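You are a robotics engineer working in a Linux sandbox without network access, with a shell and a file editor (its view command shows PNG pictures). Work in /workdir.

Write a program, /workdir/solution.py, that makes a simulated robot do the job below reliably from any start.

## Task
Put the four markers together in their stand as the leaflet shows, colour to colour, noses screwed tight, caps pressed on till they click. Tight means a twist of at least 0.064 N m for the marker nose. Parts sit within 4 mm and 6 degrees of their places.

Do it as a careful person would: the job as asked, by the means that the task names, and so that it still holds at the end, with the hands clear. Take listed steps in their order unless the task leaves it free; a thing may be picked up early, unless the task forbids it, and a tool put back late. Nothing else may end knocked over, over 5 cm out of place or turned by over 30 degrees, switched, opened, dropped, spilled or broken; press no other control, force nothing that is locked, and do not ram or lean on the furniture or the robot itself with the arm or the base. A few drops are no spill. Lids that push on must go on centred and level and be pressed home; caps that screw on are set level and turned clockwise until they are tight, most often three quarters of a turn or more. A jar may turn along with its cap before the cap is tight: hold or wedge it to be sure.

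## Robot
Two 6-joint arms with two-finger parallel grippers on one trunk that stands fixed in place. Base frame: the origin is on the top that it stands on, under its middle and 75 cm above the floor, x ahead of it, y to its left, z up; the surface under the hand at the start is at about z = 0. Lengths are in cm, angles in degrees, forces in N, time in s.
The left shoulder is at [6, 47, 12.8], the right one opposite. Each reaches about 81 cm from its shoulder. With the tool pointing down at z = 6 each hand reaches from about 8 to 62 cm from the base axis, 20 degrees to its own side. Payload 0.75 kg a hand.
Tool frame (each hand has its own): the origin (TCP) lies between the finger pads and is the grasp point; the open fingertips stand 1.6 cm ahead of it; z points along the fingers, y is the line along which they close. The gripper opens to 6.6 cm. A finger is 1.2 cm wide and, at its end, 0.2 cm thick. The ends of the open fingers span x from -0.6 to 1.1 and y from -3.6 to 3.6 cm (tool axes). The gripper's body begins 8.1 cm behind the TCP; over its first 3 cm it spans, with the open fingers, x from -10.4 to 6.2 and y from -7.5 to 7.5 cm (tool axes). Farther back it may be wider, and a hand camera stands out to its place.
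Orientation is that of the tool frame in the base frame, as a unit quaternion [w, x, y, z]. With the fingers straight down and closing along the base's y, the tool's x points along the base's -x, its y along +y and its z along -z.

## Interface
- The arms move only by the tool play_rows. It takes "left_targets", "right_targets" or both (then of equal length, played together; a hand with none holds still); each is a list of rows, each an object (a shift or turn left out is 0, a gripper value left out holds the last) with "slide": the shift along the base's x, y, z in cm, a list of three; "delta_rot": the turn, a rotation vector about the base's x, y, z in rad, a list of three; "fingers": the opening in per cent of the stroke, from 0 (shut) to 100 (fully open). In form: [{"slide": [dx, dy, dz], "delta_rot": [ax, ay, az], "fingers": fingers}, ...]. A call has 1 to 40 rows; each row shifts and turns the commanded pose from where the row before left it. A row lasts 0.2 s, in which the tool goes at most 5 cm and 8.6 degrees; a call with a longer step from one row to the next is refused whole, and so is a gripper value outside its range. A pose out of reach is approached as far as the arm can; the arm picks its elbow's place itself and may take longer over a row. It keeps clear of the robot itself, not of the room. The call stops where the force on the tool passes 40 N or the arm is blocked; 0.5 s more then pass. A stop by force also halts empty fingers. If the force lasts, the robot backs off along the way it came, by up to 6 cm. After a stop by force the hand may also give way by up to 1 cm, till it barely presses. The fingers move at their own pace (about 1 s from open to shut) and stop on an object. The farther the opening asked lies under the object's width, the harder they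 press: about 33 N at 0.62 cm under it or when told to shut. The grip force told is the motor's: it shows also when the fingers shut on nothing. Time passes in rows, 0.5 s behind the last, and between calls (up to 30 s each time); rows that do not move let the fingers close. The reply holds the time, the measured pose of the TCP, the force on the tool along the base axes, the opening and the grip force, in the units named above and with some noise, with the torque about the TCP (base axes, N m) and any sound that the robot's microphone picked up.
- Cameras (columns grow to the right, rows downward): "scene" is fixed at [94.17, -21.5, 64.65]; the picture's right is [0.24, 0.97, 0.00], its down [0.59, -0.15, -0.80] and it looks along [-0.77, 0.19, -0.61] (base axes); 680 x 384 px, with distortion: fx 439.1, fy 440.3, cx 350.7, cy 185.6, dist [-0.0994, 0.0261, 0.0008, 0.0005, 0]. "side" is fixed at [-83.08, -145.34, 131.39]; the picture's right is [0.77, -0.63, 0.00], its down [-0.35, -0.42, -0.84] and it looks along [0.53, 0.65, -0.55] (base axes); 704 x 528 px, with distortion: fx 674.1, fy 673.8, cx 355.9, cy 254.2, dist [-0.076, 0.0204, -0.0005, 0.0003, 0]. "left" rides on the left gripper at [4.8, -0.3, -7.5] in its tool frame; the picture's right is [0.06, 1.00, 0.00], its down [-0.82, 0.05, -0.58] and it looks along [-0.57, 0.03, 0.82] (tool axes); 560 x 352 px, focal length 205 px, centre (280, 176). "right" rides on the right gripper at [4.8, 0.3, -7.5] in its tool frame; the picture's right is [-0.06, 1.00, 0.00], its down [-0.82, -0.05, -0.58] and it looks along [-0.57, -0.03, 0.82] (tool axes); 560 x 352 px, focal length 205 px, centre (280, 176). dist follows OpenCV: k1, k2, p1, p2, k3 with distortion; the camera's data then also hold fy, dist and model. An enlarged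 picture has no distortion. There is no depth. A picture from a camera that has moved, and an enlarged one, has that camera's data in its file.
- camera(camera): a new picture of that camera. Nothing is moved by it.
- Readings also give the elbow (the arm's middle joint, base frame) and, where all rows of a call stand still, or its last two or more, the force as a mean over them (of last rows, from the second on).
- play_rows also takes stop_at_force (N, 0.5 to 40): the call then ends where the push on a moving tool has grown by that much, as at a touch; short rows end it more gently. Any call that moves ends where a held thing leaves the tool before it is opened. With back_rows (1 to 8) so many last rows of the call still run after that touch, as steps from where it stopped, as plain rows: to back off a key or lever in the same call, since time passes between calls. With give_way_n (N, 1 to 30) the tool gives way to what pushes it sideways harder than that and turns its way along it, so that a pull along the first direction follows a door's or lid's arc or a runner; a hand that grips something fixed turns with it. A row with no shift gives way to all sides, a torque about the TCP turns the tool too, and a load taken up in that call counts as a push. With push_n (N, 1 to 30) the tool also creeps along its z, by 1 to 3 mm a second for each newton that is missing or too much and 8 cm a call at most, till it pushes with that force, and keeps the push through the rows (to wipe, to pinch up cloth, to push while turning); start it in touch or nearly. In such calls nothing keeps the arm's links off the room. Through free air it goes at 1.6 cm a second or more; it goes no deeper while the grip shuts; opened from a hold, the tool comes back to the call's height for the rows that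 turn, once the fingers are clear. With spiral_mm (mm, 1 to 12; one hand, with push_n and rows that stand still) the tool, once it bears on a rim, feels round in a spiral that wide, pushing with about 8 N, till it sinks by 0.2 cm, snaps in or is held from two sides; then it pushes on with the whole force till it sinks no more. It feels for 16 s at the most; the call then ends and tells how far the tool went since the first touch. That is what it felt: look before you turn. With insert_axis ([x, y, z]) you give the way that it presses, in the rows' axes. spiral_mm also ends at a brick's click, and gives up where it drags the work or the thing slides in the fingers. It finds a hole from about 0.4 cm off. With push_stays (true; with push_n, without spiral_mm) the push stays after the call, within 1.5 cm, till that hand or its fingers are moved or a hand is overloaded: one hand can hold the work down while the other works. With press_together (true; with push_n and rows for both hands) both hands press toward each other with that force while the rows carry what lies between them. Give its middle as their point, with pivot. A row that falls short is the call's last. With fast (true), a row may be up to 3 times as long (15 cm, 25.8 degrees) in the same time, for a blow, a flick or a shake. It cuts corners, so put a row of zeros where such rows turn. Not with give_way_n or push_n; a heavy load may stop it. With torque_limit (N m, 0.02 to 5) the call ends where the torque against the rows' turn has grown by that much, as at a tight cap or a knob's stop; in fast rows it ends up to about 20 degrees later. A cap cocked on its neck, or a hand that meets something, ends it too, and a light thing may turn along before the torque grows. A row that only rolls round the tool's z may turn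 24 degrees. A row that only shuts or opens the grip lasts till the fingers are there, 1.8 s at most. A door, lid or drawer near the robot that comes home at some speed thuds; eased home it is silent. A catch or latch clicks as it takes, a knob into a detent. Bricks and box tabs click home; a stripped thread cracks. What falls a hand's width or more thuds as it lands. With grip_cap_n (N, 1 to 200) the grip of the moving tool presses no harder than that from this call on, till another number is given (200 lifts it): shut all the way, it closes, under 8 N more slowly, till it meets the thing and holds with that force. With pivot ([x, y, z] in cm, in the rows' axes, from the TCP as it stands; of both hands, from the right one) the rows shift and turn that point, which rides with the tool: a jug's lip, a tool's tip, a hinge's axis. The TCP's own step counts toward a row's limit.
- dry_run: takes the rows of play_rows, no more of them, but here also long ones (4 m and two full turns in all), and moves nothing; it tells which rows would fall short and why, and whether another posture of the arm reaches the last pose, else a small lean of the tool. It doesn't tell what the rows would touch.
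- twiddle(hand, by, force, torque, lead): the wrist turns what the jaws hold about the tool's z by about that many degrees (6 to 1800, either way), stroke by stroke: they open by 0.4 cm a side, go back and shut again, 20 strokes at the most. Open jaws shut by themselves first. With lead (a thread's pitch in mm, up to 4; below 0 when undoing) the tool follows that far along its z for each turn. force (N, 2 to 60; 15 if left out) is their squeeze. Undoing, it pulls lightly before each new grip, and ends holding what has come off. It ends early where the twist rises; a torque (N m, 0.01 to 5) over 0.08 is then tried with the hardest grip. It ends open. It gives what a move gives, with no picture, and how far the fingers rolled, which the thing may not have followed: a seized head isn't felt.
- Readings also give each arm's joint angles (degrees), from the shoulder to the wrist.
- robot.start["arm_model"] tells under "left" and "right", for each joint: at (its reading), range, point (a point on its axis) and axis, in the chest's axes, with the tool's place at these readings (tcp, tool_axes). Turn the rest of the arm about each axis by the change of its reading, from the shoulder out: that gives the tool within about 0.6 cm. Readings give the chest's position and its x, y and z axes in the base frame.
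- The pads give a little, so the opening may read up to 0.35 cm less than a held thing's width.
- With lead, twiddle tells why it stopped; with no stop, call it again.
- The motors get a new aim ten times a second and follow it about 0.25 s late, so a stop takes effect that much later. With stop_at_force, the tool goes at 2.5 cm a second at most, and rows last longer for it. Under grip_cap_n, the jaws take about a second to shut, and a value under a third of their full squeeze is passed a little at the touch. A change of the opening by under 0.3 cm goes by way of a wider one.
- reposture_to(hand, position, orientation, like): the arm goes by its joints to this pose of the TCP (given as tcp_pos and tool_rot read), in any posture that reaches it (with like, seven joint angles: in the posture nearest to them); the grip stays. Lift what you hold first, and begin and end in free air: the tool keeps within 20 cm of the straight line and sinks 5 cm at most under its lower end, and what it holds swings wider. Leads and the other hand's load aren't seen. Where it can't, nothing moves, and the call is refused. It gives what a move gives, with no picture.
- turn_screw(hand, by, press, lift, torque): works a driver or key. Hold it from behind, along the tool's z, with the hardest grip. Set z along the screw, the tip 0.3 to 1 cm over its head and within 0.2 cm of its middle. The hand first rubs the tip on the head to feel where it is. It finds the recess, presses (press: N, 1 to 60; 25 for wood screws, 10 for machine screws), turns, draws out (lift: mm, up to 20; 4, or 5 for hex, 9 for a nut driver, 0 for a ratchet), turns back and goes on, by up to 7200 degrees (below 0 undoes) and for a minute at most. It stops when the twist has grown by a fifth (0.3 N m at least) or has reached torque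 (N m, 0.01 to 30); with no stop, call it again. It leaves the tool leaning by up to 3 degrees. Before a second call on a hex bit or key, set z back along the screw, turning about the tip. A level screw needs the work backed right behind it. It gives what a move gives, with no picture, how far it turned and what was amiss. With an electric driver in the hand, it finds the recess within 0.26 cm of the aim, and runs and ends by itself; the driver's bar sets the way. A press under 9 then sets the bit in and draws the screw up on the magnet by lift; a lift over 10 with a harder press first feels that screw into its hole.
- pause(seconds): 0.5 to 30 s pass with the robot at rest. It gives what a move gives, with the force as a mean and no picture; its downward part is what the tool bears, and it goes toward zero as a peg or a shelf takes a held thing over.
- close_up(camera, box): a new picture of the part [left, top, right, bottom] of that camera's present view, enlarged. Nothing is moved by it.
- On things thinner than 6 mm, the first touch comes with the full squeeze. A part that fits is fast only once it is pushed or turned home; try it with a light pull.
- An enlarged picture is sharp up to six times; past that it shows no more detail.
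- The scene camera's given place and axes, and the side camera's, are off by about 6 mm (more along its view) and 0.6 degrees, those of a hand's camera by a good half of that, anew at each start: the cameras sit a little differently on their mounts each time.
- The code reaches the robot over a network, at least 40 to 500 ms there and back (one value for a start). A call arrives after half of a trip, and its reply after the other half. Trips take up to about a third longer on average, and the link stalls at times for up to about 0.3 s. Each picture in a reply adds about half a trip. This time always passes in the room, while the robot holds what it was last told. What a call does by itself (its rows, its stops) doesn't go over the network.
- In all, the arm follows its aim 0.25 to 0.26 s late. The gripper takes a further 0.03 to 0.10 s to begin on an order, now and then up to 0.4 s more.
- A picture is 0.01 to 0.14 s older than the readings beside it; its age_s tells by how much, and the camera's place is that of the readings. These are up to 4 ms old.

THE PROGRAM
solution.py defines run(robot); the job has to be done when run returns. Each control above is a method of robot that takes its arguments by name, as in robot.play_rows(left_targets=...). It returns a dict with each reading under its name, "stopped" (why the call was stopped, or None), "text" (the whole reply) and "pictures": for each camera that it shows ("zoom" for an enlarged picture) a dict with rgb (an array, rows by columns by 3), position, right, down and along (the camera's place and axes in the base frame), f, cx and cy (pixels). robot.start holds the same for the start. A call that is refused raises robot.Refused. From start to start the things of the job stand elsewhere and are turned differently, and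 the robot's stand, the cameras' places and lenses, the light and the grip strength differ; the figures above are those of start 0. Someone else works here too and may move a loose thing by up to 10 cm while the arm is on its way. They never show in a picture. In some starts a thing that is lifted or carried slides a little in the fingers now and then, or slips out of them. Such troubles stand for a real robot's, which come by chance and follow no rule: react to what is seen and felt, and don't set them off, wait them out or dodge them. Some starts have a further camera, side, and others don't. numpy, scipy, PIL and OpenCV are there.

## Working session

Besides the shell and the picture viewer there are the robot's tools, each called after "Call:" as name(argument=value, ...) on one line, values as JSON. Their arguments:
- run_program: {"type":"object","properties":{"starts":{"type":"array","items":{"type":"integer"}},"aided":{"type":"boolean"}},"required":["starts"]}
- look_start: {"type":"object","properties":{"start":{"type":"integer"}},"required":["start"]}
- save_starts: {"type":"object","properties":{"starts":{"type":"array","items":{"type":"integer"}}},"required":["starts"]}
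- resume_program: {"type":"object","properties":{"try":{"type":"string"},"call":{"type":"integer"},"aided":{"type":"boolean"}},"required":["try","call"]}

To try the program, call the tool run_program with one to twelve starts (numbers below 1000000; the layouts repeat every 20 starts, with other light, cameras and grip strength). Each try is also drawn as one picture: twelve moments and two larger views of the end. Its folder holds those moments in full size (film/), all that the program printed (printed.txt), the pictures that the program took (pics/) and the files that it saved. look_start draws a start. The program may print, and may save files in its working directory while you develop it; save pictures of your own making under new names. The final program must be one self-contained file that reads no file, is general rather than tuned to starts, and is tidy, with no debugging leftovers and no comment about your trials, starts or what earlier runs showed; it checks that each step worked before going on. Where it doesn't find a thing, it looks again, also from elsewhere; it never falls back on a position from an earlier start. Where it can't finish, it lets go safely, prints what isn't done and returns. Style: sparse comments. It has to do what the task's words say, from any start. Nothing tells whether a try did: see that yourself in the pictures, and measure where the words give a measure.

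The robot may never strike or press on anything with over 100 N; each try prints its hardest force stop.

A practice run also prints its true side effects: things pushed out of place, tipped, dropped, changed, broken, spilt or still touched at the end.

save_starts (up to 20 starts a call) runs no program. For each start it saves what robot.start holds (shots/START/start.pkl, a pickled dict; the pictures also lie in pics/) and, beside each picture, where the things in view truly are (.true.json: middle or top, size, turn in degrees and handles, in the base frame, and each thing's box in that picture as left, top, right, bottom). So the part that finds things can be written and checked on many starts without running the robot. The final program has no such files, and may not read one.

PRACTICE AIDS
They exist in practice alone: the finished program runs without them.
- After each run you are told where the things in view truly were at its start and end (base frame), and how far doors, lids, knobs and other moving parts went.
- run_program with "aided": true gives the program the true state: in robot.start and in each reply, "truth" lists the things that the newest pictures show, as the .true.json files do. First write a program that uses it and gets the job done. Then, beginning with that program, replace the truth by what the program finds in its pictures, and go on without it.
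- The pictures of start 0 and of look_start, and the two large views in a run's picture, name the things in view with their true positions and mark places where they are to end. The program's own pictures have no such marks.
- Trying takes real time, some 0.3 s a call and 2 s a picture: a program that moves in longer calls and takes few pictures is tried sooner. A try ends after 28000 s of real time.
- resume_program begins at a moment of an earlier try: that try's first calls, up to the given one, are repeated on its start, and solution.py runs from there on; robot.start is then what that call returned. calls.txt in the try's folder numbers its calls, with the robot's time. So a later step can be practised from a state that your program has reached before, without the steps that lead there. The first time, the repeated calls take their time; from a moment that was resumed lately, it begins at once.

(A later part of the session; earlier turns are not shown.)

```bash
cd /workdir; cat src/h_room.py src/i_plan.py
```

```text
# ---------------------------------------------------------------- moving about the room

class Room:
    def __init__(self, robot):
        self.robot = robot
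        self.arms = {side: Arm(robot, side) for side in SIDES}
        self.random = np.random.default_rng(0)
        self.stand = None
        self.parts = {}                         # by kind and colour: every part that is not in a hand
        self.easel = Easel([45, 0], 0, 90)
        self.boards = []
        self.keep_out = []                      # space to stay clear of, beyond the known things

    def partner(self, arm):
        return self.arms[SIDES[arm.side == "left"]]

    def things(self, skip=()):
        every = FIXTURES + self.keep_out + [TABLE_END, self.easel, self.stand] + list(self.parts.values())
        every += [thing for board in self.boards for thing in [board] + board.fittings]
        return [thing for thing in every if thing is not None and thing not in skip]

    @staticmethod
    def gaps(arm, path, opening, things, load=None):
        """For each of the joint readings and each ball of the arm: its distance to the table and the things."""
        balls = np.array([arm.balls(q, opening, load) for q in path])
        room = balls[..., 2]
        for thing in things:
            room = np.minimum(room, thing.distance(balls[..., :3]))
        return room - balls[..., 3]

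    def clearance(self, *where):
        return self.gaps(*where).min(1)

    def route(self, arm, goal, opening, margin):
        """Joint readings to pass on the way to the goal, or None."""
        things = self.things() + [self.partner(arm).body()]
        start = arm.q
        ends = self.clearance(arm, [start, goal], opening, things, arm.load)
        if ends[1] < 0:
            return None
        places = [arm.pose(q)[0] for q in (start, goal)]

        def free(a, b):
            path = np.linspace(a, b, int(np.abs((b - a) * [70, 70, 55, 25, 25, 12]).sum() / 3.5) + 2)
            for some in (path[len(path) // 2:][:1], path[2::5], path):
                at = np.array([arm.chain.forward(q + arm.cal[:6])[0] for q in some]).reshape(-1, 3)
                need = [min(end - 0.2, 0.7 * end) + 0.2 * np.maximum(np.linalg.norm(at - place, axis=1) - 1, 0)
                        for end, place in zip(ends, places)]
                if len(some) and np.any(self.clearance(arm, some, opening, things, arm.load) < np.minimum(np.min(need, 0), margin)):
                    return False
            return True

        def raised(q, by):
            p, R = arm.pose(q)
            ups = arm.solve(p + UP * by, R), arm.solve(*arm.pose(q - np.array([0, by / arm.reach(p), 0, 0, 0, 0])), margin=0)
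            return next((up for up in ups if up is not None and np.abs(up - q).max() < 1), q)

        for up, down in sorted(itertools.product((0, 5, 10, 17), repeat=2), key=sum):
            path = [start] + [raised(start, up)] * (up > 0) + [raised(goal, down)] * (down > 0) + [goal]
            if all(free(a, b) for a, b in zip(path, path[1:])):
                return path[1:]

        # Two trees of free paths grow from the ends until they meet.
        trees = [[[q]] + [[q, up] for up in (raised(q, 5), raised(q, 11)) if free(q, up)] for q in (start, goal)]
        for k in range(150):
            q = start + (goal - start) * np.clip(self.random.uniform(-0.5, 1.5, 6), 0, 1)
            q = q + self.random.normal([0, -8, 0, 0, 0, 0], np.array([12, 12, 15, 12, 15, 5]) * (1 + k / 100)) * DEG
            if arm.solve(*arm.pose(q)) is None or self.clearance(arm, [q], opening, things, arm.load)[0] < margin:
                continue
            ways = [next((way for way in sorted(tree, key=lambda way: len(way) + norm(way[-1] - q))[:3] if free(way[-1], q)), None)
                    for tree in trees]
            if all(ways):
                return ways[0][1:] + [q] + ways[1][::-1]
            for tree, way in zip(trees, ways):
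                tree += [way + [q]] if way else []
        return None

    def move(self, arm, goal, opening=None, margin=2.5):
        """Takes the arm to the joint readings; False if there is no free way."""
        for _ in range(2):
            path = self.route(arm, goal, max(arm.width, opening or 0), margin)
            if path is None or arm.follow([q for via in path for q in (via, via)], fingers=opening):
                return path is not None
            if arm.stopped != "out of reach":
                raise Trouble("the %s arm was stopped: %s" % (arm.side, arm.stopped))
        return False

    def go(self, arm, goal, opening=None, ask_way=True):
        """The same, but it sends the other arm home if that is in the way."""
        if goal is None:
            raise Trouble("the %s arm cannot reach that pose" % arm.side)
        if self.move(arm, goal, opening):
            return
        if ask_way:
            self.park(self.partner(arm), ask_way=False)
            self.go(arm, goal, opening, ask_way=False)
        elif not self.move(arm, goal, opening, margin=1.2):
            raise Trouble("no free way for the %s arm" % arm.side)

    def park(self, arm, ask_way=True):
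        s = arm.chain.sign
        self.go(arm, arm.solve([25, -46 * s, 27], attitude(20 * DEG * s, 10 * DEG)), None if arm.load else 6.6, ask_way)

    def make_room(self, arm, path):
        """Sends the other arm home if it is near these joint readings."""
        other = self.partner(arm)
        balls = np.vstack([arm.balls(q, arm.width) for q in path])
        if (other.body().distance(balls[:, :3]) - balls[:, 3]).min() < 1:
            self.park(other)

    def look(self, camera, at=None, span=None):
        """A picture; with at, one enlarged to show about span cm around that point."""
        arm, start = self.arms.get(camera), self.robot.start["pictures"][camera]
        if at is not None:
            C, R = arm.camera_pose(arm.q) if arm else (np.array(start["position"]), camera_axes(start))
            seen = (at - C) @ R
            size = np.array(start["rgb"].shape[1::-1])
            half = size / 2 * np.clip(start["f"] * span / max(seen[2], 1) / size[1], 1 / 6, 1)
            if half[0] < 0.45 * size[0]:
                middle = np.clip(seen[:2] / max(seen[2], 1) * start["f"] + [start["cx"], start["cy"]], half, size - half)
                reply = self.robot.close_up(camera=camera, box=[int(v) for v in np.r_[middle - half, middle + half]])
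                return View(reply["pictures"]["zoom"], self.arms, camera)
        return View(self.robot.camera(camera=camera)["pictures"][camera], self.arms, camera)


# ---------------------------------------------------------------- choosing grips, viewpoints and spare places

LEANS = {0: 0, 15: 0.2, 28: 0.8, 40: 1.6, 52: 2.6, 66: 4.2, -48: 5, 90: 4.2, 110: 4.8, 128: 5.5}     # degrees: cost
HOVER = 1.5                                     # over the mouth, for the last look before going in


def gripped(part, h, lean, pinch=PINCH):
    """The part in the tool frame, pinched at the height h with the tool leaning from its axis."""
    axis = attitude(0, lean)[2]
    return part.moved(pinch - h * axis, axis)


def grip_height(load):
    return (PINCH - load.o) @ load.axis


def opening_for(part):
    return 2 * part.radius + 1.5


def standoff(load):
    """How far back along its axis the tool is well clear of the part."""
    return 3.8 - load.hull()[:, 2].min()


def tool_pose(load, target, spin):
    """The tool's pose that has its load at the target, turned by spin about the target's axis."""
    y = unit(np.array([0, 1, 0]) - load.axis[1] * load.axis)
    e = level(0) if target.upright else -UP
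    e = unit(e - (e @ target.axis) * target.axis)
    R = np.array([e, np.cross(target.axis, e), target.axis]).T @ rot_z(spin) @ np.array([np.cross(y, load.axis), y, load.axis])
    return target.o - R @ load.o, R


def crowding(gaps):
    """Cost of each pose from the gaps around the arm's balls; infinite where they are too small."""
    finger = np.arange(gaps.shape[-1]) < 2 * len(FINGER)
    cost = (np.maximum(1 - gaps / np.where(finger, 1.5, 3.0), 0) ** 2 * np.where(finger, 1.0, 2.0)).sum(-1)
    return np.where((gaps > np.where(finger, 0.0, 0.6)).all(-1), cost, np.inf)


class Planner(Room):
    def __init__(self, robot):
        super().__init__(robot)
        self.fitted = set()                     # the parts that are in the stand

    def column(self, colour):
        return [self.parts[kind, colour] for kind in KINDS if (kind, colour) in self.fitted]

    def socket(self, colour):
        return self.stand.socket(self.stand.colours.index(colour))

    def square_up(self):
        """Puts the fitted parts where the stand holds them."""
        for key in self.fitted:
            part = self.parts[key]
            z = Stand.TOP + part.shape["seat"] if part.tall else part.o[2]
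            self.parts[key] = part.moved([*self.socket(part.colour)[:2], z], part.axis if part.askew else UP)

    def on_axis(self, colour, z):
        """The point at that height on the axis of a marker, or of its socket."""
        column = self.column(colour)
        if not column:
            return np.r_[self.socket(colour)[:2], z]
        guide = column[2] if len(column) > 2 and z > column[2].o[2] and not column[2].askew else column[0]
        return guide.at((z - guide.o[2]) / guide.axis[2])

    def seat(self, part):
        return part.moved(self.on_axis(part.colour, Stand.TOP + part.shape["seat"]))

    def mouth(self, part):
        """The part upright, with its foot level with the top of what it goes into or onto."""
        below = SHAPES["nose" if part.kind == "cap" else "barrel"]
        z = Stand.TOP if part.kind == "barrel" else Stand.TOP + below["seat"] + below["profile"][-1][0]
        return part.moved([*self.on_axis(part.colour, min(z, 13))[:2], z])

    def release(self, load):
        """Where the load is let go: the fingers cannot follow a cartridge into its barrel."""
        if load.kind != "cartridge":
            return self.seat(load)
        return self.mouth(load).raised(1.3 + 0.5 * abs(load.axis[0]) - grip_height(load))

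    def first_hover(self, load):
        """A height over the mouth at which the load clears the other markers."""
        return {"barrel": 7.7 if self.fitted else 3.0, "nose": 5.5}.get(load.kind, 3.0)

    def best_spin(self, arm, load, target, rise, skip=()):
        """Cost and spin of the best way to have the load at the target, with room to back off and to lift; or None."""
        back, options = standoff(load), []
        for spin in np.arange(0, 360, 15) * DEG if arm.reach(target.o) < 85 else []:
            p, R = tool_pose(load, target, spin)
            if R[2, 2] > -0.3 or abs(R[2, 1]) > 0.3:
                continue
            path = []
            for away in (UP * rise, 0, -back * R[:, 2]):
                q = arm.solve(p + away, R)
                if q is None or path and np.abs(q - path[-1]).max() > 45 * DEG:
                    break
                path.append(q)
            else:
                options.append((max(map(arm.strain, path)) + 8 * R[2, 1] ** 2, spin, path))
        if not options:
            return None
        gaps = self.gaps(arm, [q for option in options for q in option[2]], opening_for(load), self.things(skip))
        costs = crowding(gaps).reshape(-1, 3).max(1) + [option[0] for option in options]
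        return (costs.min(), options[costs.argmin()][1]) if np.isfinite(costs.min()) else None

    def way_in(self, arm, load, skip=()):
        release = self.release(load)
        return self.best_spin(arm, load, release, self.mouth(load).o[2] + self.first_hover(load) - release.o[2], skip)

    def grips(self, part, skip=()):
        """The ways to take hold of a part, as cost, arm, load and spin, the cheapest first."""
        found = []
        for arm, lean, (k, h) in itertools.product(self.arms.values(), LEANS, enumerate(part.shape["grips"])):
            load = gripped(part, h, lean * DEG)
            way = self.best_spin(arm, load, part, 3.5, [part, *skip])
            if way:
                found.append((way[0] + 0.4 * k + LEANS[lean], arm, load, way[1]))
        return sorted(found, key=lambda grip: grip[0])

    def direct(self, grips, skip=()):
        """The best of the grips with which the part can go straight into the stand, or None."""
        best = None
        for cost, arm, load, spin in grips:
            if best and cost > best[0]:
                break
            way = self.way_in(arm, load, skip)
            if way and (best is None or cost + way[0] < best[0]):
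                best = cost + way[0], arm, load, spin
        return best

    def spare_places(self, part, skip):
        """Poses in which the part could rest on the free table, the roomiest first."""
        spots = table_grid(2.0, 0.5, (12, -38), (48, 34)).reshape(-1, 3)
        room = np.min([thing.distance(spots) for thing in self.things(skip)], 0)
        cost = np.maximum(8 - room, 0) + 0.12 * np.linalg.norm(spots[:, :2] - [24, 0], axis=1)
        chosen = []
        for k in np.argsort(cost):
            if len(chosen) < 10 and room[k] > 3.5 and all(norm(spots[k] - spots[i]) > 7 for i in chosen):
                chosen.append(k)
        yield from (part.standing(spots[k]) for k in chosen)
        for k, yaw in itertools.product(chosen[:5], np.arange(0, 360, 45) * DEG):
            if room[k] > part.length / 2 + 2:
                yield part.lying(spots[k], yaw)

    def detour(self, part, grips, limit=np.inf):
        """A grip and a spare place from which the part can then go into the stand: cost, grip, place and spin there."""
        best, tried = None, 0
        for rest in self.spare_places(part, [part]):
            ways = [(grip, self.best_spin(grip[1], grip[2], rest, 3.5, [part])) for grip in grips[:8]]
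            ways = [(grip[0] + way[0], grip, way[1]) for grip, way in ways if way]
            onward = ways and self.direct(self.grips(rest, [part]), [part])
            if onward:
                cost, grip, spin = min(ways, key=lambda way: way[0])
                cost = max(cost, onward[0])
                if cost < limit:
                    best, limit = (cost, grip, rest, spin), cost
                tried += 1
                if tried == 4:
                    break
        return best

    def vantage(self, eyes, at, shown, bias, busy=(), skip=(), near=22, rises=(22, 38)):
        """Sends one of the hands to a side view of the points shown and returns it; bias gives the cost of each heading."""
        options, clear = [], []
        for eye, yaw, far, rise, off in itertools.product(eyes, np.arange(0, 360, 15) * DEG, (1, 1.4, 1.9),
                                                          np.array(rises) * DEG, (14 * DEG, 32 * DEG)):
            R = attitude(yaw, np.pi / 2 - rise - off)
            C = at - near * far * (level(yaw) * np.cos(rise) - UP * np.sin(rise))
            q = eye.solve(C - R @ eye.eye, R) if bias(yaw) < 9 else None
            if q is not None:
                options.append((bias(yaw) + 2 * far + rise + off + 0.5 * eye.strain(q) + 0.3 * np.abs(q - eye.q).max(), eye, q, C))
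        for cost, eye, q, C in sorted(options, key=lambda option: option[0]):
            if len(clear) > 5 and cost > clear[5][0]:
                break
            other = self.partner(eye)
            poses = list(busy) or [other.q]
            if self.clearance(eye, [q], 6.6, self.things() + [other.body(pose) for pose in poses])[0] > 2:
                screens = [Balls(other.balls(pose, other.width)[2 * len(FINGER):]) for pose in poses] + self.things(skip)
                beyond = at + (at - C) * at[2] / (C[2] - at[2])
                dark = max(np.any([thing.blocks(beyond, shown) for thing in FIXTURES], 0).mean(), beyond[0] < -5)
                clear.append((cost + 12 * np.any([thing.blocks(C, shown) for thing in screens], 0).mean() + 2 * dark, eye, q))
                clear.sort(key=lambda option: option[0])
        for _, eye, q in clear[:6]:
            if self.move(eye, q, 6.6) or np.abs(eye.q - q).max() < 7 * DEG:
                return eye
        return None

    def strokes(self, nose):
        """The best arm and grip for screwing the nose, with the spins from which and to which a stroke turns."""
        best = np.inf, None
        for arm, lean in itertools.product(self.arms.values(), np.array([0, 12, 24, 36]) * DEG):
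            load = gripped(nose, nose.shape["grips"][0], lean, PINCH - [0.15, 0, 0])
            most = 150 if lean == 0 else 80
            spins = arm.radial(nose.o) + np.arange(most, -most - 1, -10) * DEG
            path = [arm.solve(*tool_pose(load, nose.raised(0.8), spin)) for spin in spins]
            costs = np.full(len(path), np.inf)
            for k, q in enumerate(path):
                if q is not None and (k == 0 or path[k - 1] is None or np.abs(q - path[k - 1]).max() < 25 * DEG):
                    low = arm.solve(*tool_pose(load, self.seat(nose), spins[k]))
                    gaps = self.gaps(arm, [q if low is None else low], opening_for(nose), self.things(self.column(nose.colour)))
                    costs[k] = crowding(gaps)[0] + arm.strain(q * [1, 1, 1, 1, 1, 0])
            for a, b in itertools.combinations(range(len(path)), 2):
                cost = costs[a:b + 1].max() + 36 / (b - a) + lean / (15 * DEG)
                p, R = tool_pose(load, nose.raised(0.8), (spins[a] + spins[b]) / 2) if cost < best[0] else (None, None)
                if p is not None and b - a > 3 and arm.solve(p - standoff(load) * R[:, 2], R) is not None:
                    best = cost, (arm, load, spins[a], spins[b])
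        if best[1] is None:
            raise Trouble("no hand can turn the %s" % nose)
        return best[1]
```

```bash
cd /workdir; sed -n 1,290p src/z_main.py
```

```text
# ---------------------------------------------------------------- the job

TURNS, LEAD = 3, 0.2                            # the nose's thread
TIGHT = 0.14                                    # N m as felt: the 0.064 asked for, and a margin for the noise in it
TRIES = 6                                       # for each part
IN_SOCKET = stiffness([0.07, 0.07, 0.02], 0.1)
LYING = stiffness([0.3, 0.3, 0.15], [0.7, 0.7, 5])


class Job(Surveyor):
    def __init__(self, robot):
        super().__init__(robot)
        self.done = set()
        self.tight = set()
        self.tries = dict.fromkeys(itertools.product(KINDS, COLOURS), 0)
        self.trouble = None
        self.known_ends = []                    # parts that were set down, and so lie a known way round

    # ------------------------------------------------------------ looking closely

    def follow_stand(self, views, others=()):
        """Fits the cameras and the stand to each other."""
        old, things = copy.copy(self.stand), self.screens() + list(others)
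        cameras = [(view, stiffness(0.25, 0.35)) for view in views]
        shifts = [ring_shift(view, old, things) for view in views]
        share, count, _ = refine(cameras, [(self.stand, ON_TABLE)], (14, 10, 7, 5, 3, 3), things, shifts)
        note("  stand", np.round(share, 2), count, self.stand.o - old.o, np.linalg.norm(shifts, axis=1))  #D
        if share[0] < 0.65:
            self.stand = old
            raise Trouble("the stand is not where it was")
        self.square_up()

    def sight(self, arm, part):
        """The part as the hand's camera finds it from close by, in the arm's own reckoning."""
        view = self.look(arm.side, part.at(0.6 * part.length), 18 if part.key in self.fitted else part.length + 6)
        seen = self.sight_fitted(view, part.key) if part.key in self.fitted else self.sight_loose(view, part)
        return seen.into(*view.tool).out_of(*arm.pose())

    def sight_fitted(self, view, key):
        self.follow_stand([view])
        part = self.parts[key]
        seen = part.moved(part.o)
        share = refine([(view, None)], [(seen, IN_SOCKET)], (7, 5, 3, 3), self.things([part]))[0][0]
        note(" sight", part, seen.middle - part.middle, "share %.2f" % share)  #D
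        return seen if share > 0.7 and not part.askew else part.moved(part.o)

    def match_loose(self, view, part, about):
        """The share of the outline that matches, that of the votes that agree, and the pose found near the one given."""
        votes, starts, racked = [self.votes(view, [part])], [about], part.tall and part.upright
        leeway = stiffness(0.3, 0.5) if part.upright else LYING
        if not racked:
            starts.insert(0, place_part(votes, about, about.middle, about.floor, None if part.upright else [heading(about.axis)]))
        guesses = [start.moved(start.o + shift, start.axis) for start in starts for shift in [0, *(0.25 * circle(4))]]
        shares = [refine([(view, None)], [(guess, leeway)], (10, 7, 5, 3, 3, 3), self.things([part]))[0][0] for guess in guesses]
        seen = guesses[int(np.argmax([shares[0] + 0.05] + shares[1:]))]
        note(" sight", part, seen.middle - part.middle, seen.axis, "share %.2f agree %.2f" % (max(shares), judge(votes, seen)[1]), np.array(shares))  #D
        return max(shares), 1 if racked else judge(votes, seen)[1], seen

    def sight_loose(self, view, part):
        share, agree, seen = self.match_loose(view, part, part)
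        cap = self.parts.get(("cap", part.colour))
        if part.kind == "nose" and cap and share < 0.65 and self.match_loose(view, part, cap.instead_of(part))[0] > share + 0.15:
            self.parts.update({cap.key: cap.instead_of(part), part.key: part.instead_of(cap)})
            raise MixedUp("the %s was taken for the %s" % (cap, part))
        if share < 0.4 or agree < 0.4 or norm(seen.middle - part.middle) > 1.5:
            raise Trouble("the %s is not where it was" % part)
        return seen

    def find_top_end(self, part):
        """A lying part the right way round, by its outline from above."""
        eye = self.vantage(self.arms.values(), part.middle, part.at(np.linspace(0, part.length, 4)),
                           lambda yaw: 3 * (level(yaw) @ part.axis) ** 2, skip=[part], near=16, rises=(45, 58))
        if not eye:
            return part
        view = self.look(eye.side, part.middle, part.length + 8)
        (share, agree, _), (other, agree_other, seen) = (
            self.match_loose(view, part, part.lying(part.middle, heading(way * part.axis), part.floor)) for way in (1, -1))
        return part.lying(seen.middle, heading(seen.axis), part.floor) if other + agree_other > share + agree else part

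    def find_open_end(self, cap):
        """A lying cap the right way round: its open end shows dark, and failing that it is the one nearer the board."""
        ends, hollow = [cap, cap.reversed()], []
        for end in ends:
            eye = self.vantage(self.arms.values(), end.o, end.at(np.array([-0.1, -0.5])),
                               lambda yaw: (wrap(yaw - heading(end.axis)) / (18 * DEG)) ** 2, skip=[cap], near=16)
            if eye:
                view = self.look(eye.side, cap.middle, 10)
                seen = place_part([self.votes(view, [cap])], end, end.middle, cap.floor, [heading(end.axis)])
                refine([(view, None)], [(seen, LYING)], (8, 6, 4, 3, 3), self.things([cap]))
                dark, shown = hollowness(view, seen, self.things([cap]))
                note(" end", end.o, dark, shown)  #D
            hollow.append(dark - 0.3 if eye and shown else 0)
        near = [min([board.distance(end.o) for board in self.boards], default=0) for end in ends]
        return ends[int(hollow[1] - hollow[0] + 0.1 * np.sign(near[0] - near[1]) > 0)]

    def measure(self, arm, eye):
        """Looks at the load over its mouth with both hands' cameras; returns where it has to go and how well it showed."""
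        held = arm.held()
        mouth = self.mouth(held)
        own = self.look(arm.side, held.at(0.5), 14)
        side = self.look(eye.side, (held.at(3) + mouth.o * [1, 1, 0] + UP) / 2, max(held.o[2] + 5, 16))
        self.follow_stand([own, side], [held])
        cameras = [(own, stiffness(0.15, 0.3)), (side, stiffness(0.15, 0.3))]
        column = [(self.stand, None)] + [(part, IN_SOCKET) for part in self.column(held.colour)]
        others = [part for part in self.screens() if part not in self.column(held.colour)]
        if len(column) > 1:
            shift = outline_shift(own, [thing for thing, _ in column], others + [held])
            note("  shift", shift @ own.R)  #D
            refine(cameras, column, (7, 5, 4, 3), others + [held], [shift])
        p, R = own.tool
        votes = [self.near_votes(own), self.near_votes(side)]
        guesses = [arm.load.out_of(p, R), match_held(votes, arm.load.out_of(p, R), p, R)]
        leeway = stiffness([0.2, 0.06, 0.2], [0.7, 2, 2], R, held.axis * grip_height(arm.load))
        fits = [refine([(own, None), (side, None)], [(guess, leeway)], (10, 8, 6, 4, 3), self.screens() + [self.stand])[0][0] for guess in guesses]
        note("  guesses", np.round(fits, 2), guesses[1].o - guesses[0].o)  #D
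        seen = guesses[int(np.argmax(fits))]
        shares = refine(cameras, [(seen, leeway)] + column, (4, 3, 3), others)[0]
        note("  align", np.round(shares, 2), "agree %.2f" % judge(votes, seen)[1], "slid", seen.into(*own.tool).o - arm.load.o, "tilt", seen.axis[:2] / DEG, "miss", seen.o - self.mouth(held).o, "tool", own.tool[0] - arm.pose()[0])  #D
        if shares[0] > 0.4:
            arm.load = seen.into(*own.tool)
        held, seen = arm.held(), arm.load.out_of(*own.tool)
        return held.moved(held.o + self.mouth(held).o - seen.o, turn_to(seen.axis, UP) @ held.axis), shares[0]

    def inspect(self, key, eye=None):
        """Checks from the side that the part is on its marker; notes its pose and returns its height over its seat."""
        part = self.parts.setdefault(key, self.seat(Part(*key)))
        top, favoured = part.at(part.length)[2], self.random.uniform(0, 2 * np.pi)
        middle = self.on_axis(part.colour, top / 2 + 1)
        try:
            eye = eye or self.vantage(self.arms.values(), part.at(part.length - 2), part.at(np.linspace(0.3, 1, 4) * part.length),
                                      lambda yaw: 0.3 * self.tries[key] * np.cos(yaw - favoured),
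                                      skip=self.column(part.colour) + [part, self.stand])
        finally:
            self.fitted.discard(key)
            del self.parts[key]
        if eye is None:
            raise Trouble("no hand can look at the %s" % part)
        view = self.look(eye.side, middle, top + 6)
        self.follow_stand([view], [part])
        seen = self.match_fitted(view, self.seat(part))
        height = seen.o[2] - self.seat(part).o[2]
        self.parts[key] = seen
        self.fitted.add(key)
        return height

    def match_fitted(self, view, seat):
        """The pose of a part that is at its seat, somewhat above it, or cocked on its barrel."""
        def fit(guess, shift, turn):
            leeway = stiffness([shift, shift, 0.25], turn)
            share = refine([(view, None)], [(guess, leeway)], (8, 6, 4, 3, 3), self.screens() + [self.stand])[0][0]
            return share - 0.04 * turn - 0.04 * abs(guess.o[2] - seat.o[2]), guess

        votes = [self.near_votes(view)]
        fits = [fit(seat.raised(dz), 0.07, 0.4) for dz in (0, 0.3, 0.6, 0.9, 1.4, 2.0, 2.6)]
        for tilt in np.array([7, 14, 21]) * DEG if seat.kind == "nose" else []:
            cocked = [seat.moved(seat.o + dz * UP, rot(tilt * hinge) @ UP) for hinge in circle(12) for dz in (0.5, 0.8)]
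            fits.append(fit(cocked[likeliest(votes, cocked)], 0.18, 3.0))
        merit, seen = max(fits, key=lambda option: option[0])
        note(" inspect", seat, seen.o - seat.o, seen.axis[:2] / DEG, "merit %.2f agree %.2f" % (merit, judge(votes, seen)[1]))  #D
        shows_colour = judge(votes, seen)[1] > 0.5
        if not (merit > 0.62 if seat.kind == "cartridge" else merit > 0.55 and shows_colour):
            raise Trouble("the %s is not on its marker" % seat)
        return seen

    # ------------------------------------------------------------ taking and leaving

    def approach(self, arm, part, load, spin, opening=None):
        """Looks at the part from close by and brings the open fingers around it; returns it as seen."""
        def around(it):
            return tool_pose(load, it.moved(it.at(grip_height(load)) - grip_height(load) * UP) if it.upright else it, spin)

        p, R = around(part)
        back = standoff(load)
        path = [arm.solve(p + away, R, margin=1.0) for away in (-back * R[:, 2], 0, 3.5 * UP)]
        self.make_room(arm, [q for q in path if q is not None])
        self.go(arm, path[0], opening or opening_for(part))
        seen = self.sight(arm, part)
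        p, R = around(seen)
        arm.settle(p - (back - 1.8) * R[:, 2], R, 0.1, onward=R[:, 2])
        for _ in range(3):
            if not arm.slide(p, R, pace=0.8, rest=1) or arm.is_at(p, R, 0.22, onward=R[:, 2]):
                break
        note(" at grip", (arm.pose()[0] - p) @ R)  #D
        if arm.stopped or not arm.is_at(p, R, 0.45, onward=R[:, 2]):
            raise Trouble("the fingers did not get around the %s" % part)
        return seen

    @staticmethod
    def pinch(arm, part):
        if not -0.4 < arm.grip(0) - 2 * part.radius < 0.25:
            raise Trouble("the fingers did not close on the %s" % part)

    def pick(self, part, arm, load, spin):
        note("pick", part, part.middle, arm.side, "lean %.0f spin %.0f" % (np.arctan2(-load.axis[0], -load.axis[2]) / DEG, spin / DEG))  #D
        seen = self.approach(arm, part, load, spin)
        self.pinch(arm, part)
        del self.parts[part.key]
        arm.load = seen.into(*arm.pose())
        arm.load.o[1] -= arm.load.at(grip_height(arm.load))[1]
        if not arm.slide(arm.pose()[0] + 3.5 * UP, pace=1.2):
            raise Trouble("the %s did not come free" % part)

    @staticmethod
    def let_go(arm, load):
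        arm.load = None
        a = arm.pose()[0]  #D
        arm.grip(opening_for(load) - 0.2)
        note("   let go", arm.pose()[0] - a)  #D
        arm.resync()
        p, R = arm.pose()
        arm.slide(p - standoff(load) * R[:, 2], pace=1.5)

    @staticmethod
    def sink(arm, z, force, pace):
        """Lowers the load's foot to the height z or until it bears on something; returns by how much it is short."""
        for _ in range(3):
            short = arm.held().o[2] - z
            if short < 0.1:
                break
            free = arm.slide(arm.pose()[0] - short * UP, pace=pace, free=False, stop_at_force=force)
            if arm.clicked or not free and arm.held().o[2] - z > short - 0.25:
                break
        note("  sink", "short %.2f" % (arm.held().o[2] - z), arm.stopped, arm.clicked, arm.reply[arm.side + "_force"])  #D
        return arm.held().o[2] - z

    def put_down(self, arm, rest, spin):
        note("put down", rest, rest.middle, rest.axis)  #D
        load, arm.clicked = arm.load, False
        p, R = tool_pose(load, rest, spin)
        self.make_room(arm, [arm.solve(p + 3.5 * UP, R, margin=1.0)])
        self.go(arm, arm.solve(p + 3.5 * UP, R, margin=1.0))
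        arm.settle(p + 1.5 * UP, R, 0.3)
        self.sink(arm, rest.o[2] - 0.4, 4, 0.15)
        self.let_go(arm, load)
        self.parts[load.key] = rest
        self.known_ends.append(rest)

    def put_aside(self, arm):
        """Sets the load down on the free table, if possible where it can be taken up better."""
        held = arm.held()
        detour = self.detour(held, [(0, arm, arm.load, 0)])
        if detour:
            return self.put_down(arm, *detour[2:])
        for rest in self.spare_places(held, []):
            way = self.best_spin(arm, arm.load, rest, 3.5)
            if way:
                return self.put_down(arm, rest, way[1])
        raise Trouble("there is no place to set the %s down" % held)

    def fetch(self, key):
        """Takes the part up so that it can go into the stand, if need be by way of a spare place."""
        part = self.parts[key]
        if not part.upright and part not in self.known_ends:
            self.parts[key] = self.find_open_end(part) if part.kind == "cap" else self.find_top_end(part)
        for last in (False, False, True):
            part = self.parts[key]
            grips = self.grips(part)
            direct = self.direct(grips, [part])
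            limit = direct[0] - 3 if direct else np.inf
            detour = self.detour(part, grips, limit) if grips and limit > 7 and not last else None
            if direct and not detour:
                self.pick(part, *direct[1:])
                return direct[1]
            if not detour:
                break
            _, (_, arm, load, spin), rest, spin_there = detour
            self.pick(part, arm, load, spin)
            self.put_down(arm, rest, spin_there)
        raise Trouble("no hand can take the %s to the stand" % part)

    # ------------------------------------------------------------ putting in

    @staticmethod
    def enter(arm, goal, tolerance):
        """Steers the load's foot down through the goal, or until it bears on something; returns how deep it got."""
        for attempt in range(6):
            miss = goal - arm.held().o
            for _ in range(5):
                if miss[2] < -0.42:
                    arm.nudge(0.8 * miss, [min(0.35, -miss[2] - 0.2)])
                    miss = goal - arm.held().o
            note("   over", miss * 10)  #D
            if norm(miss[:2]) < tolerance + 0.01 * attempt or attempt == 5:
                break
            arm.nudge(0.8 * miss, [-(1.7 + miss[2]) / 2] * 2 + [0.35] * 2)
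        depth = miss[2]
        for _ in range(3):
            free = arm.nudge(np.zeros(3), [0.12] * max(int((0.65 - depth) / 0.12), 2), stop_at_force=4)
```

```bash
cd /workdir; sed -n 290,541p src/z_main.py
```

```text
            free = arm.nudge(np.zeros(3), [0.12] * max(int((0.65 - depth) / 0.12), 2), stop_at_force=4)
            depth = goal[2] - arm.held().o[2]
            note("   enter", (goal - arm.held().o) * 10, arm.stopped, arm.reply[arm.side + "_force"])  #D
            if depth > (0.25 if free else -0.12):
                break
        return depth

    def drive_home(self, arm, eye, aim, depth, bumps):
        """Takes the load from its mouth down to where it is let go; False if it bears on the rim or sticks."""
        load = arm.load
        z = aim.o[2] + self.release(load).o[2] - self.mouth(load).o[2]
        if load.kind == "nose":
            arm.push(4, 3)
            aim, shown = self.measure(arm, eye)
            return shown > 0.4 and aim.o[2] - arm.held().o[2] > 0.09 - 0.12 * bumps
        if depth < 0.25:
            return False
        if load.kind != "cap":
            return self.sink(arm, z - 0.05, 6, 0.4) < 0.55
        if self.sink(arm, z - 0.2, 5, 0.15) > 1.2:
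            return False
        self.press(arm)
        return True

    @staticmethod
    def press(arm):
        for push in (9, 14, 20):
            arm.push(push, 8)
            note("  press", push, arm.clicked)  #D
            if arm.clicked:
                break
        arm.ease_off()

    def post_eye(self, eye, aim, spin, busy, used):
        """Sends the free hand to watch the mouth from across the holder's view, and not from the headings used."""
        def bias(yaw):
            return 4 * np.cos(yaw - spin) ** 2 + sum(3 * max(1 - abs(wrap(yaw - old)) / (45 * DEG), 0) for old in used)

        shown = (aim.at(np.array([-1, 0.1, HOVER + 0.3]))[:, None] + 1.2 * circle(4)).reshape(-1, 3)
        if not self.vantage([eye], aim.o, shown, bias, busy, self.column(aim.colour) + [self.stand]):
            raise Trouble("the %s hand cannot watch the %s go in" % (eye.side, aim))
        used.append(heading(aim.o - eye.camera_pose(eye.q)[0]))

    def insert(self, arm):
        """Puts the load into or onto its marker and lets go; returns the arm that watched."""
        way = self.way_in(arm, arm.load)
        if way is None:
            self.put_aside(arm)
            return self.insert(self.fetch(self.known_ends[-1].key))
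        spin, eye, aim, gap = way[1], self.partner(arm), self.mouth(arm.load), self.first_hover(arm.load)
        note("insert", aim, aim.o, "spin %.0f" % (spin / DEG))  #D
        busy = [arm.solve(*tool_pose(arm.load, at, spin), margin=1.0) for at in (aim.raised(gap), aim, self.release(arm.load))]
        busy, used, bumps, doubts = [q for q in busy if q is not None], [], 0, 0
        self.make_room(arm, busy)
        self.go(arm, busy[0])
        arm.clicked = False
        for _ in range(13):
            if bumps // 2 + doubts == len(used):
                self.post_eye(eye, aim, spin, busy, used)
            arm.settle(*tool_pose(arm.load, aim.raised(gap), spin), 0.15 if gap == HOVER else 0.5, tip=arm.load.o)
            seen_aim, shown = self.measure(arm, eye)
            if shown < (0.66, 0.58, 0.5, 0.4)[doubts]:
                doubts += 1
                if doubts > 3:
                    raise Trouble("the %s is not in the fingers as it should be" % arm.load)
                continue
            low, gap, aim, held = gap == HOVER, HOVER, seen_aim, arm.held()
            if not low or angle(held.axis, aim.axis) > (2 + bumps / 2) * DEG or norm((held.o - aim.o)[:2]) > 0.4:
                continue
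            feel = 0.07 * (bumps > 2) * level(2.2 * bumps)
            depth = self.enter(arm, aim.o + feel, 0.12 if held.kind == "cap" else 0.05)
            if self.drive_home(arm, eye, aim, depth, bumps):
                self.let_go(arm, arm.load)
                return eye
            arm.slide(arm.pose()[0] + UP * (aim.o[2] + HOVER + 0.5 - arm.held().o[2]), pace=1.0)
            bumps += 1
            if held.kind == "cap" and bumps == 2:
                arm.load = arm.load.reversed()
                raise Trouble("the %s is the wrong way up" % held)
        raise Trouble("the %s does not go in" % arm.load)

    # ------------------------------------------------------------ screwing

    @staticmethod
    def swing(arm, centre, by, step, **options):
        """Turns the hand clockwise about the upright through centre; returns how far it got."""
        p, R = arm.pose()
        if R[2, 2] < -0.99:
            arm.roll(by, step, **options)
        else:
            turns = [rot_z(-a) for a in np.linspace(0, by, int(abs(by) / (min(step, 7.5) * DEG)) + 2)[1:]]
            path = [arm.solve(centre + turn @ (p - centre), turn @ R, margin=0.5) for turn in turns]
            arm.follow(list(itertools.takewhile(lambda q: q is not None, path)), free=not options, **options)
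        return by / 2 + wrap(heading(R[:, 1]) - heading(arm.pose()[1][:, 1]) - by / 2)

    def screw(self, nose):
        """Runs the nose down its thread and tightens it; True if the twist rose to TIGHT twice.

        The barrel would turn along, so it is pushed down and wedged sideways in its socket, harder from stroke to stroke."""
        high = nose.o[2] - self.seat(nose).o[2]
        thread = min(high / LEAD + 1.2, TURNS + 0.3) * 2 * np.pi
        arm, load, first, last = self.strokes(nose.moved(nose.o))
        spin, turned = (first + last) / 2, 0.0
        outward = self.stand.R[:, 0] @ level(arm.radial(nose.o))
        along = self.stand.R[:, 0] * np.copysign(1, outward)
        softness = (1 + 15 * outward ** 2) ** -0.5      # the arm gives four times as much sideways as outward
        note("screw", nose, arm.side, "lean %.0f" % (np.arctan2(-load.axis[0], -load.axis[2]) / DEG), first / DEG, last / DEG)  #D
        sweep = [arm.solve(*tool_pose(load, nose.moved(nose.o), a), margin=1.0) for a in np.linspace(first, last, 9)]
        self.make_room(arm, [q for q in sweep if q is not None])
        seen = self.approach(arm, nose, load, spin, 5.6 if nose.askew else None)
        if nose.askew:
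            self.pinch(arm, nose)
            arm.grip(opening_for(nose))

        def stroke(span, step, push, wedge=0.0):
            nonlocal spin, turned
            span = min(first - last, span)
            start, at = (first + last + span) / 2, seen.raised(-high * min(turned / thread, 1))
            self.swing(arm, at.o, spin - start, 23)
            if not arm.is_at(*tool_pose(load, at, start), 0.12):
                arm.settle(*tool_pose(load, at, start), 0.1, tries=2)
            self.pinch(arm, nose)
            pushing = arm.push(push, 3)
            if wedge:
                arm.shove(along * wedge, **pushing)
            gone = self.swing(arm, at.o, span, step, torque_limit=TIGHT, **pushing)
            on_collar = load.out_of(*arm.pose()).o[2] > at.o[2] - 1.3
            stopped = "torque" in (arm.stopped or "") and span - gone > 1.5 * step * DEG and on_collar
            note("  stroke", push, "%.1f" % wedge, "%.0f of %.0f" % (gone / DEG, span / DEG), stopped, "w %.2f" % arm.width, load.out_of(*arm.pose()).o - at.o, arm.reply[arm.side + "_force"], arm.reply.get(arm.side + "_ft_torque"), (arm.stopped or "")[:60])  #D
            if wedge and not arm.stopped:
                arm.shove(along * (0.5 - wedge))
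            arm.ease_off()
            a = load.out_of(*arm.pose()).o - at.o  #D
            arm.grip(opening_for(nose))
            if abs((load.out_of(*arm.pose()).o - at.o - a)[2]) > 0.4: note("   PLUNGE", a, load.out_of(*arm.pose()).o - at.o)  #D
            arm.resync()
            spin, turned = start - gone, turned + max(gone, 20 * DEG)
            return stopped

        stops = 0
        while turned < thread and stops < 2:
            stops += stroke(max(thread + 20 * DEG - turned, 120 * DEG), 15, 8)
        stops, effort = 0, 1.3
        while effort < 4.5 and stops < 2:
            if stroke(45 * DEG, 2, 14, 0.4 + effort * softness):
                stops += 1
            else:
                effort += 0.9
        self.let_go(arm, load)
        return stops == 2

    # ------------------------------------------------------------ the steps in their order

    def press_again(self, cap):
        grips = self.grips(cap, self.column(cap.colour))
        if not grips:
            raise Trouble("no hand can press the %s" % cap)
        _, arm, load, spin = grips[0]
        self.pinch(arm, self.approach(arm, cap, load, spin))
        arm.clicked = False
        self.press(arm)
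        self.let_go(arm, load)

    def install(self, key):
        part, clicked = Part(*key), False
        if key in self.fitted or key in self.missing():
            height = self.inspect(key)
        else:
            holder = [arm for arm in self.arms.values() if arm.load and arm.load.key == key]
            eye = self.insert(holder[0] if holder else self.fetch(key))
            height, clicked = self.inspect(key, eye), self.partner(eye).clicked
        for _ in range(2):
            if part.kind == "nose" and (key not in self.tight or height > 0.22):
                if self.screw(self.parts[key]):
                    self.tight.add(key)
                height = self.inspect(key)
        if part.kind == "cap" and (height > 0.25 or not clicked):
            self.press_again(self.parts[key])
            height = self.inspect(key)
        if height > (0.22 if part.kind == "nose" else 0.3):
            raise Trouble("the %s stands %.1f cm too high" % (part, height))
        self.done.add(key)

    def next_task(self):
        """The leaflet's order: all barrels, all cartridges, all noses, all caps; the far markers first."""
        for arm in self.arms.values():
            if arm.load and self.tries[arm.load.key] < TRIES:
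                return arm.load.key
        for before, kind in zip((None,) + KINDS, KINDS):
            ready = [colour for colour in COLOURS if (kind, colour) not in self.done and self.tries[kind, colour] < TRIES
                     and (before is None or (before, colour) in self.done)]
            if ready:
                return kind, min(ready, key=lambda colour: (self.tries[kind, colour] // 2, -self.arms["left"].reach(self.on_axis(colour, 0))))
        return None

    def withdraw(self, arm):
        """Takes the hand out of whatever it was doing, and home."""
        arm.play([{}, {}])
        p, R = arm.pose()
        if arm.load:
            held = arm.held()
            over = norm((held.o - self.mouth(held).o)[:2]) < 1.5
            path = arm.line(p + UP * (max(self.mouth(held).o[2] + 2 - held.o[2], 1) if over else 3), step=1.0)
        else:
            arm.grip(max(arm.width, 4.0))
            path = arm.line(p - 6 * R[:, 2], step=1.0) if p[2] < 20 else None
        if path:
            arm.follow(path, 1.0)
        if arm.load and self.tries[arm.load.key] >= 3:
            self.put_aside(arm)
        self.park(arm)

    def attempt(self, step, *arguments):
        try:
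            step(*arguments)
            return True
        except (Trouble, self.robot.Refused) as trouble:
            note("TROUBLE", trouble)  #D
            self.trouble = trouble
            return False

    def clear_hands(self):
        for arm in sorted(self.arms.values(), key=lambda arm: arm.pose()[0][2] - 20 * bool(arm.load)):
            if not self.attempt(self.withdraw, arm):
                self.attempt(self.withdraw, arm)

    def work(self):
        self.first_survey()
        while key := self.next_task():
            if not self.attempt(self.install, key):
                print("%s %s: %s" % (key[1], key[0], self.trouble))
                self.tries[key] += 1
                if isinstance(self.trouble, MixedUp):
                    continue
                for arm in self.arms.values():
                    arm.snags.append(arm.q)
                self.clear_hands()
                if key not in self.missing() or not self.attempt(self.inspect, key):
                    self.attempt(self.survey, (), key)


def run(robot):
    job = Job(robot)
    watch(job)  #D
    if not job.attempt(job.work):
        print("stopped:", job.trouble)
    job.clear_hands()
    for key in job.done - job.tight:
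        if key[0] == "nose":
            print("the %s nose is down on its barrel, but the barrel spun before the full twist was felt" % key[1])
    left = ["%s %s" % key[::-1] for key in job.tries if key not in job.done]
    print("not done: " + ", ".join(left) if left else "all four markers are assembled")
```

```bash
cd /workdir; sed -n 14,32p src/c_arm.py; cd tmp; cat n.sh; ./n.sh 30 613 | cut -c1-220 | grep -n -i -E "out of reach|trouble|blocked|cannot" | head -20; ./n.sh 30 613 | wc -l
```

```text
        upper = point[3] - point[1]
        self.upper = norm(upper)
        self.crank = np.arctan2(upper[:2] @ level(self.sign * model["at"][0] * DEG)[:2], upper[2]) - model["at"][1] * DEG
        self.fore = round(norm(point[5] - point[3]), 1)
        self.hand = round(norm(np.array(model["tcp"]) - point[5]), 1)
        self.limits = np.array(model["range"])[self.JOINTS] * DEG

    def links(self, q):
        """Elbow, wrist and TCP, with the axes of forearm and tool."""
        s = self.sign
        turret = rot_z(s * q[0])
        elbow = self.base + turret @ rot_y(q[1] + self.crank)[:, 2] * self.upper
        fore = turret @ rot_y(q[1] + q[2]) @ rot_z(s * q[3])
        wrist = elbow + fore[:, 2] * self.fore
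        R = fore @ rot_y(q[4]) @ rot_z(s * q[5])
        return elbow, wrist, wrist + R[:, 2] * self.hand, fore, R

    def forward(self, q):
        _, _, p, _, R = self.links(q)
#!/bin/bash
# n.sh run start [from clock] [to clock]
awk -v a=${3:-0} -v b=${4:-99999} '$1>=a && $1<=b' /workdir/runs/$(printf %03d $1)_start$2/notes.txt | grep -v "  rack\|guesses\|^ *[0-9.]* #[0-9]* p[0-9]*   stand" | sed 's/stopped in row \([0-9]*\) ([a-z]* hand): the force on the tool changed[^[]*got/STOP\1/; s/  */ /g' | cut -c1-190
52: 327.2 #158 p38 ! ["right hand out of reach, approached as far as the arm can: row 35 (row 35: the arm would meet the robot's body; short by 3.3 cm and 5.0 degrees)"] None
53: 328.4 #159 p38 ! ["right hand out of reach, approached as far as the arm can: row 1 (row 1: the arm would meet the robot's body; short by 2.5 cm and 4.0 degrees)"] None
54: 329.6 #160 p38 ! ["right hand out of reach, approached as far as the arm can: row 1 (row 1: the arm would meet the robot's body; short by 3.7 cm and 5.0 degrees)"] None
55: 330.8 #161 p38 ! ["right hand out of reach, approached as far as the arm can: row 1 (row 1: the arm would meet the robot's body; short by 3.9 cm and 5.0 degrees)"] None
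56: 331.9 #162 p38 ! ["right hand out of reach, approached as far as the arm can: row 1 (row 1: the arm would meet the robot's body; short by 4.0 cm and 8.0 degrees)"] None
57: 333.1 #163 p38 ! ["right hand out of reach, approached as far as the arm can: row 1 (row 1: the arm would meet the robot's body; short by 4.5 cm and 8.0 degrees)"] None
58: 334.3 #164 p38 ! ["right hand out of reach, approached as far as the arm can: row 1 (row 1: the arm would meet the robot's body; short by 2.7 cm and 5.0 degrees)"] None
59: 335.6 #165 p38 ! ["right hand out of reach, approached as far as the arm can: row 1 (row 1: the arm would meet the robot's body; short by 2.7 cm and 5.0 degrees)"] None
60: 336.8 #166 p38 ! ["right hand out of reach, approached as far as the arm can: row 1 (row 1: the arm would meet the robot's body; short by 2.5 cm and 4.0 degrees)"] None
61: 338.1 #167 p38 ! ["right hand out of reach, approached as far as the arm can: row 1 (row 1: the arm would meet the robot's body; short by 2.5 cm and 4.0 degrees)"] None
62: 339.2 #168 p38 ! ["right hand out of reach, approached as far as the arm can: row 1 (row 1: the arm would meet the robot's body; short by 3.6 cm and 6.0 degrees)"] None
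63: 340.4 #169 p38 ! ["right hand out of reach, approached as far as the arm can: row 1 (row 1: the arm would meet the robot's body; short by 3.7 cm and 6.0 degrees)"] None
64: 340.4 #169 p38 TROUBLE the right hand cannot watch the red barrel go in
65: 350.1 #175 p38 ! ["right hand out of reach, approached as far as the arm can: row 1 (row 1: the arm would meet the robot's body; short by 2.4 cm and 4.0 degrees)"] None
66: 351.2 #176 p38 ! ["right hand out of reach, approached as far as the arm can: row 1 (row 1: the arm would meet the robot's body; short by 2.4 cm and 4.0 degrees)"] None
67: 353.7 #178 p38 ! ["right hand out of reach, approached as far as the arm can: row 1 (row 1: the arm would meet the robot's body; short by 2.5 cm and 4.0 degrees)"] None
68: 355.0 #179 p38 ! ["right hand out of reach, approached as far as the arm can: row 1 (row 1: the arm would meet the robot's body; short by 2.6 cm and 4.0 degrees)"] None
69: 356.1 #180 p38 ! ["right hand out of reach, approached as far as the arm can: row 1 (row 1: the arm would meet the robot's body; short by 2.5 cm and 4.0 degrees)"] None
70: 357.4 #181 p38 ! ["right hand out of reach, approached as far as the arm can: row 1 (row 1: the arm would meet the robot's body; short by 2.4 cm and 4.0 degrees)"] None
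71: 357.4 #181 p38 TROUBLE no free way for the right arm
183
```

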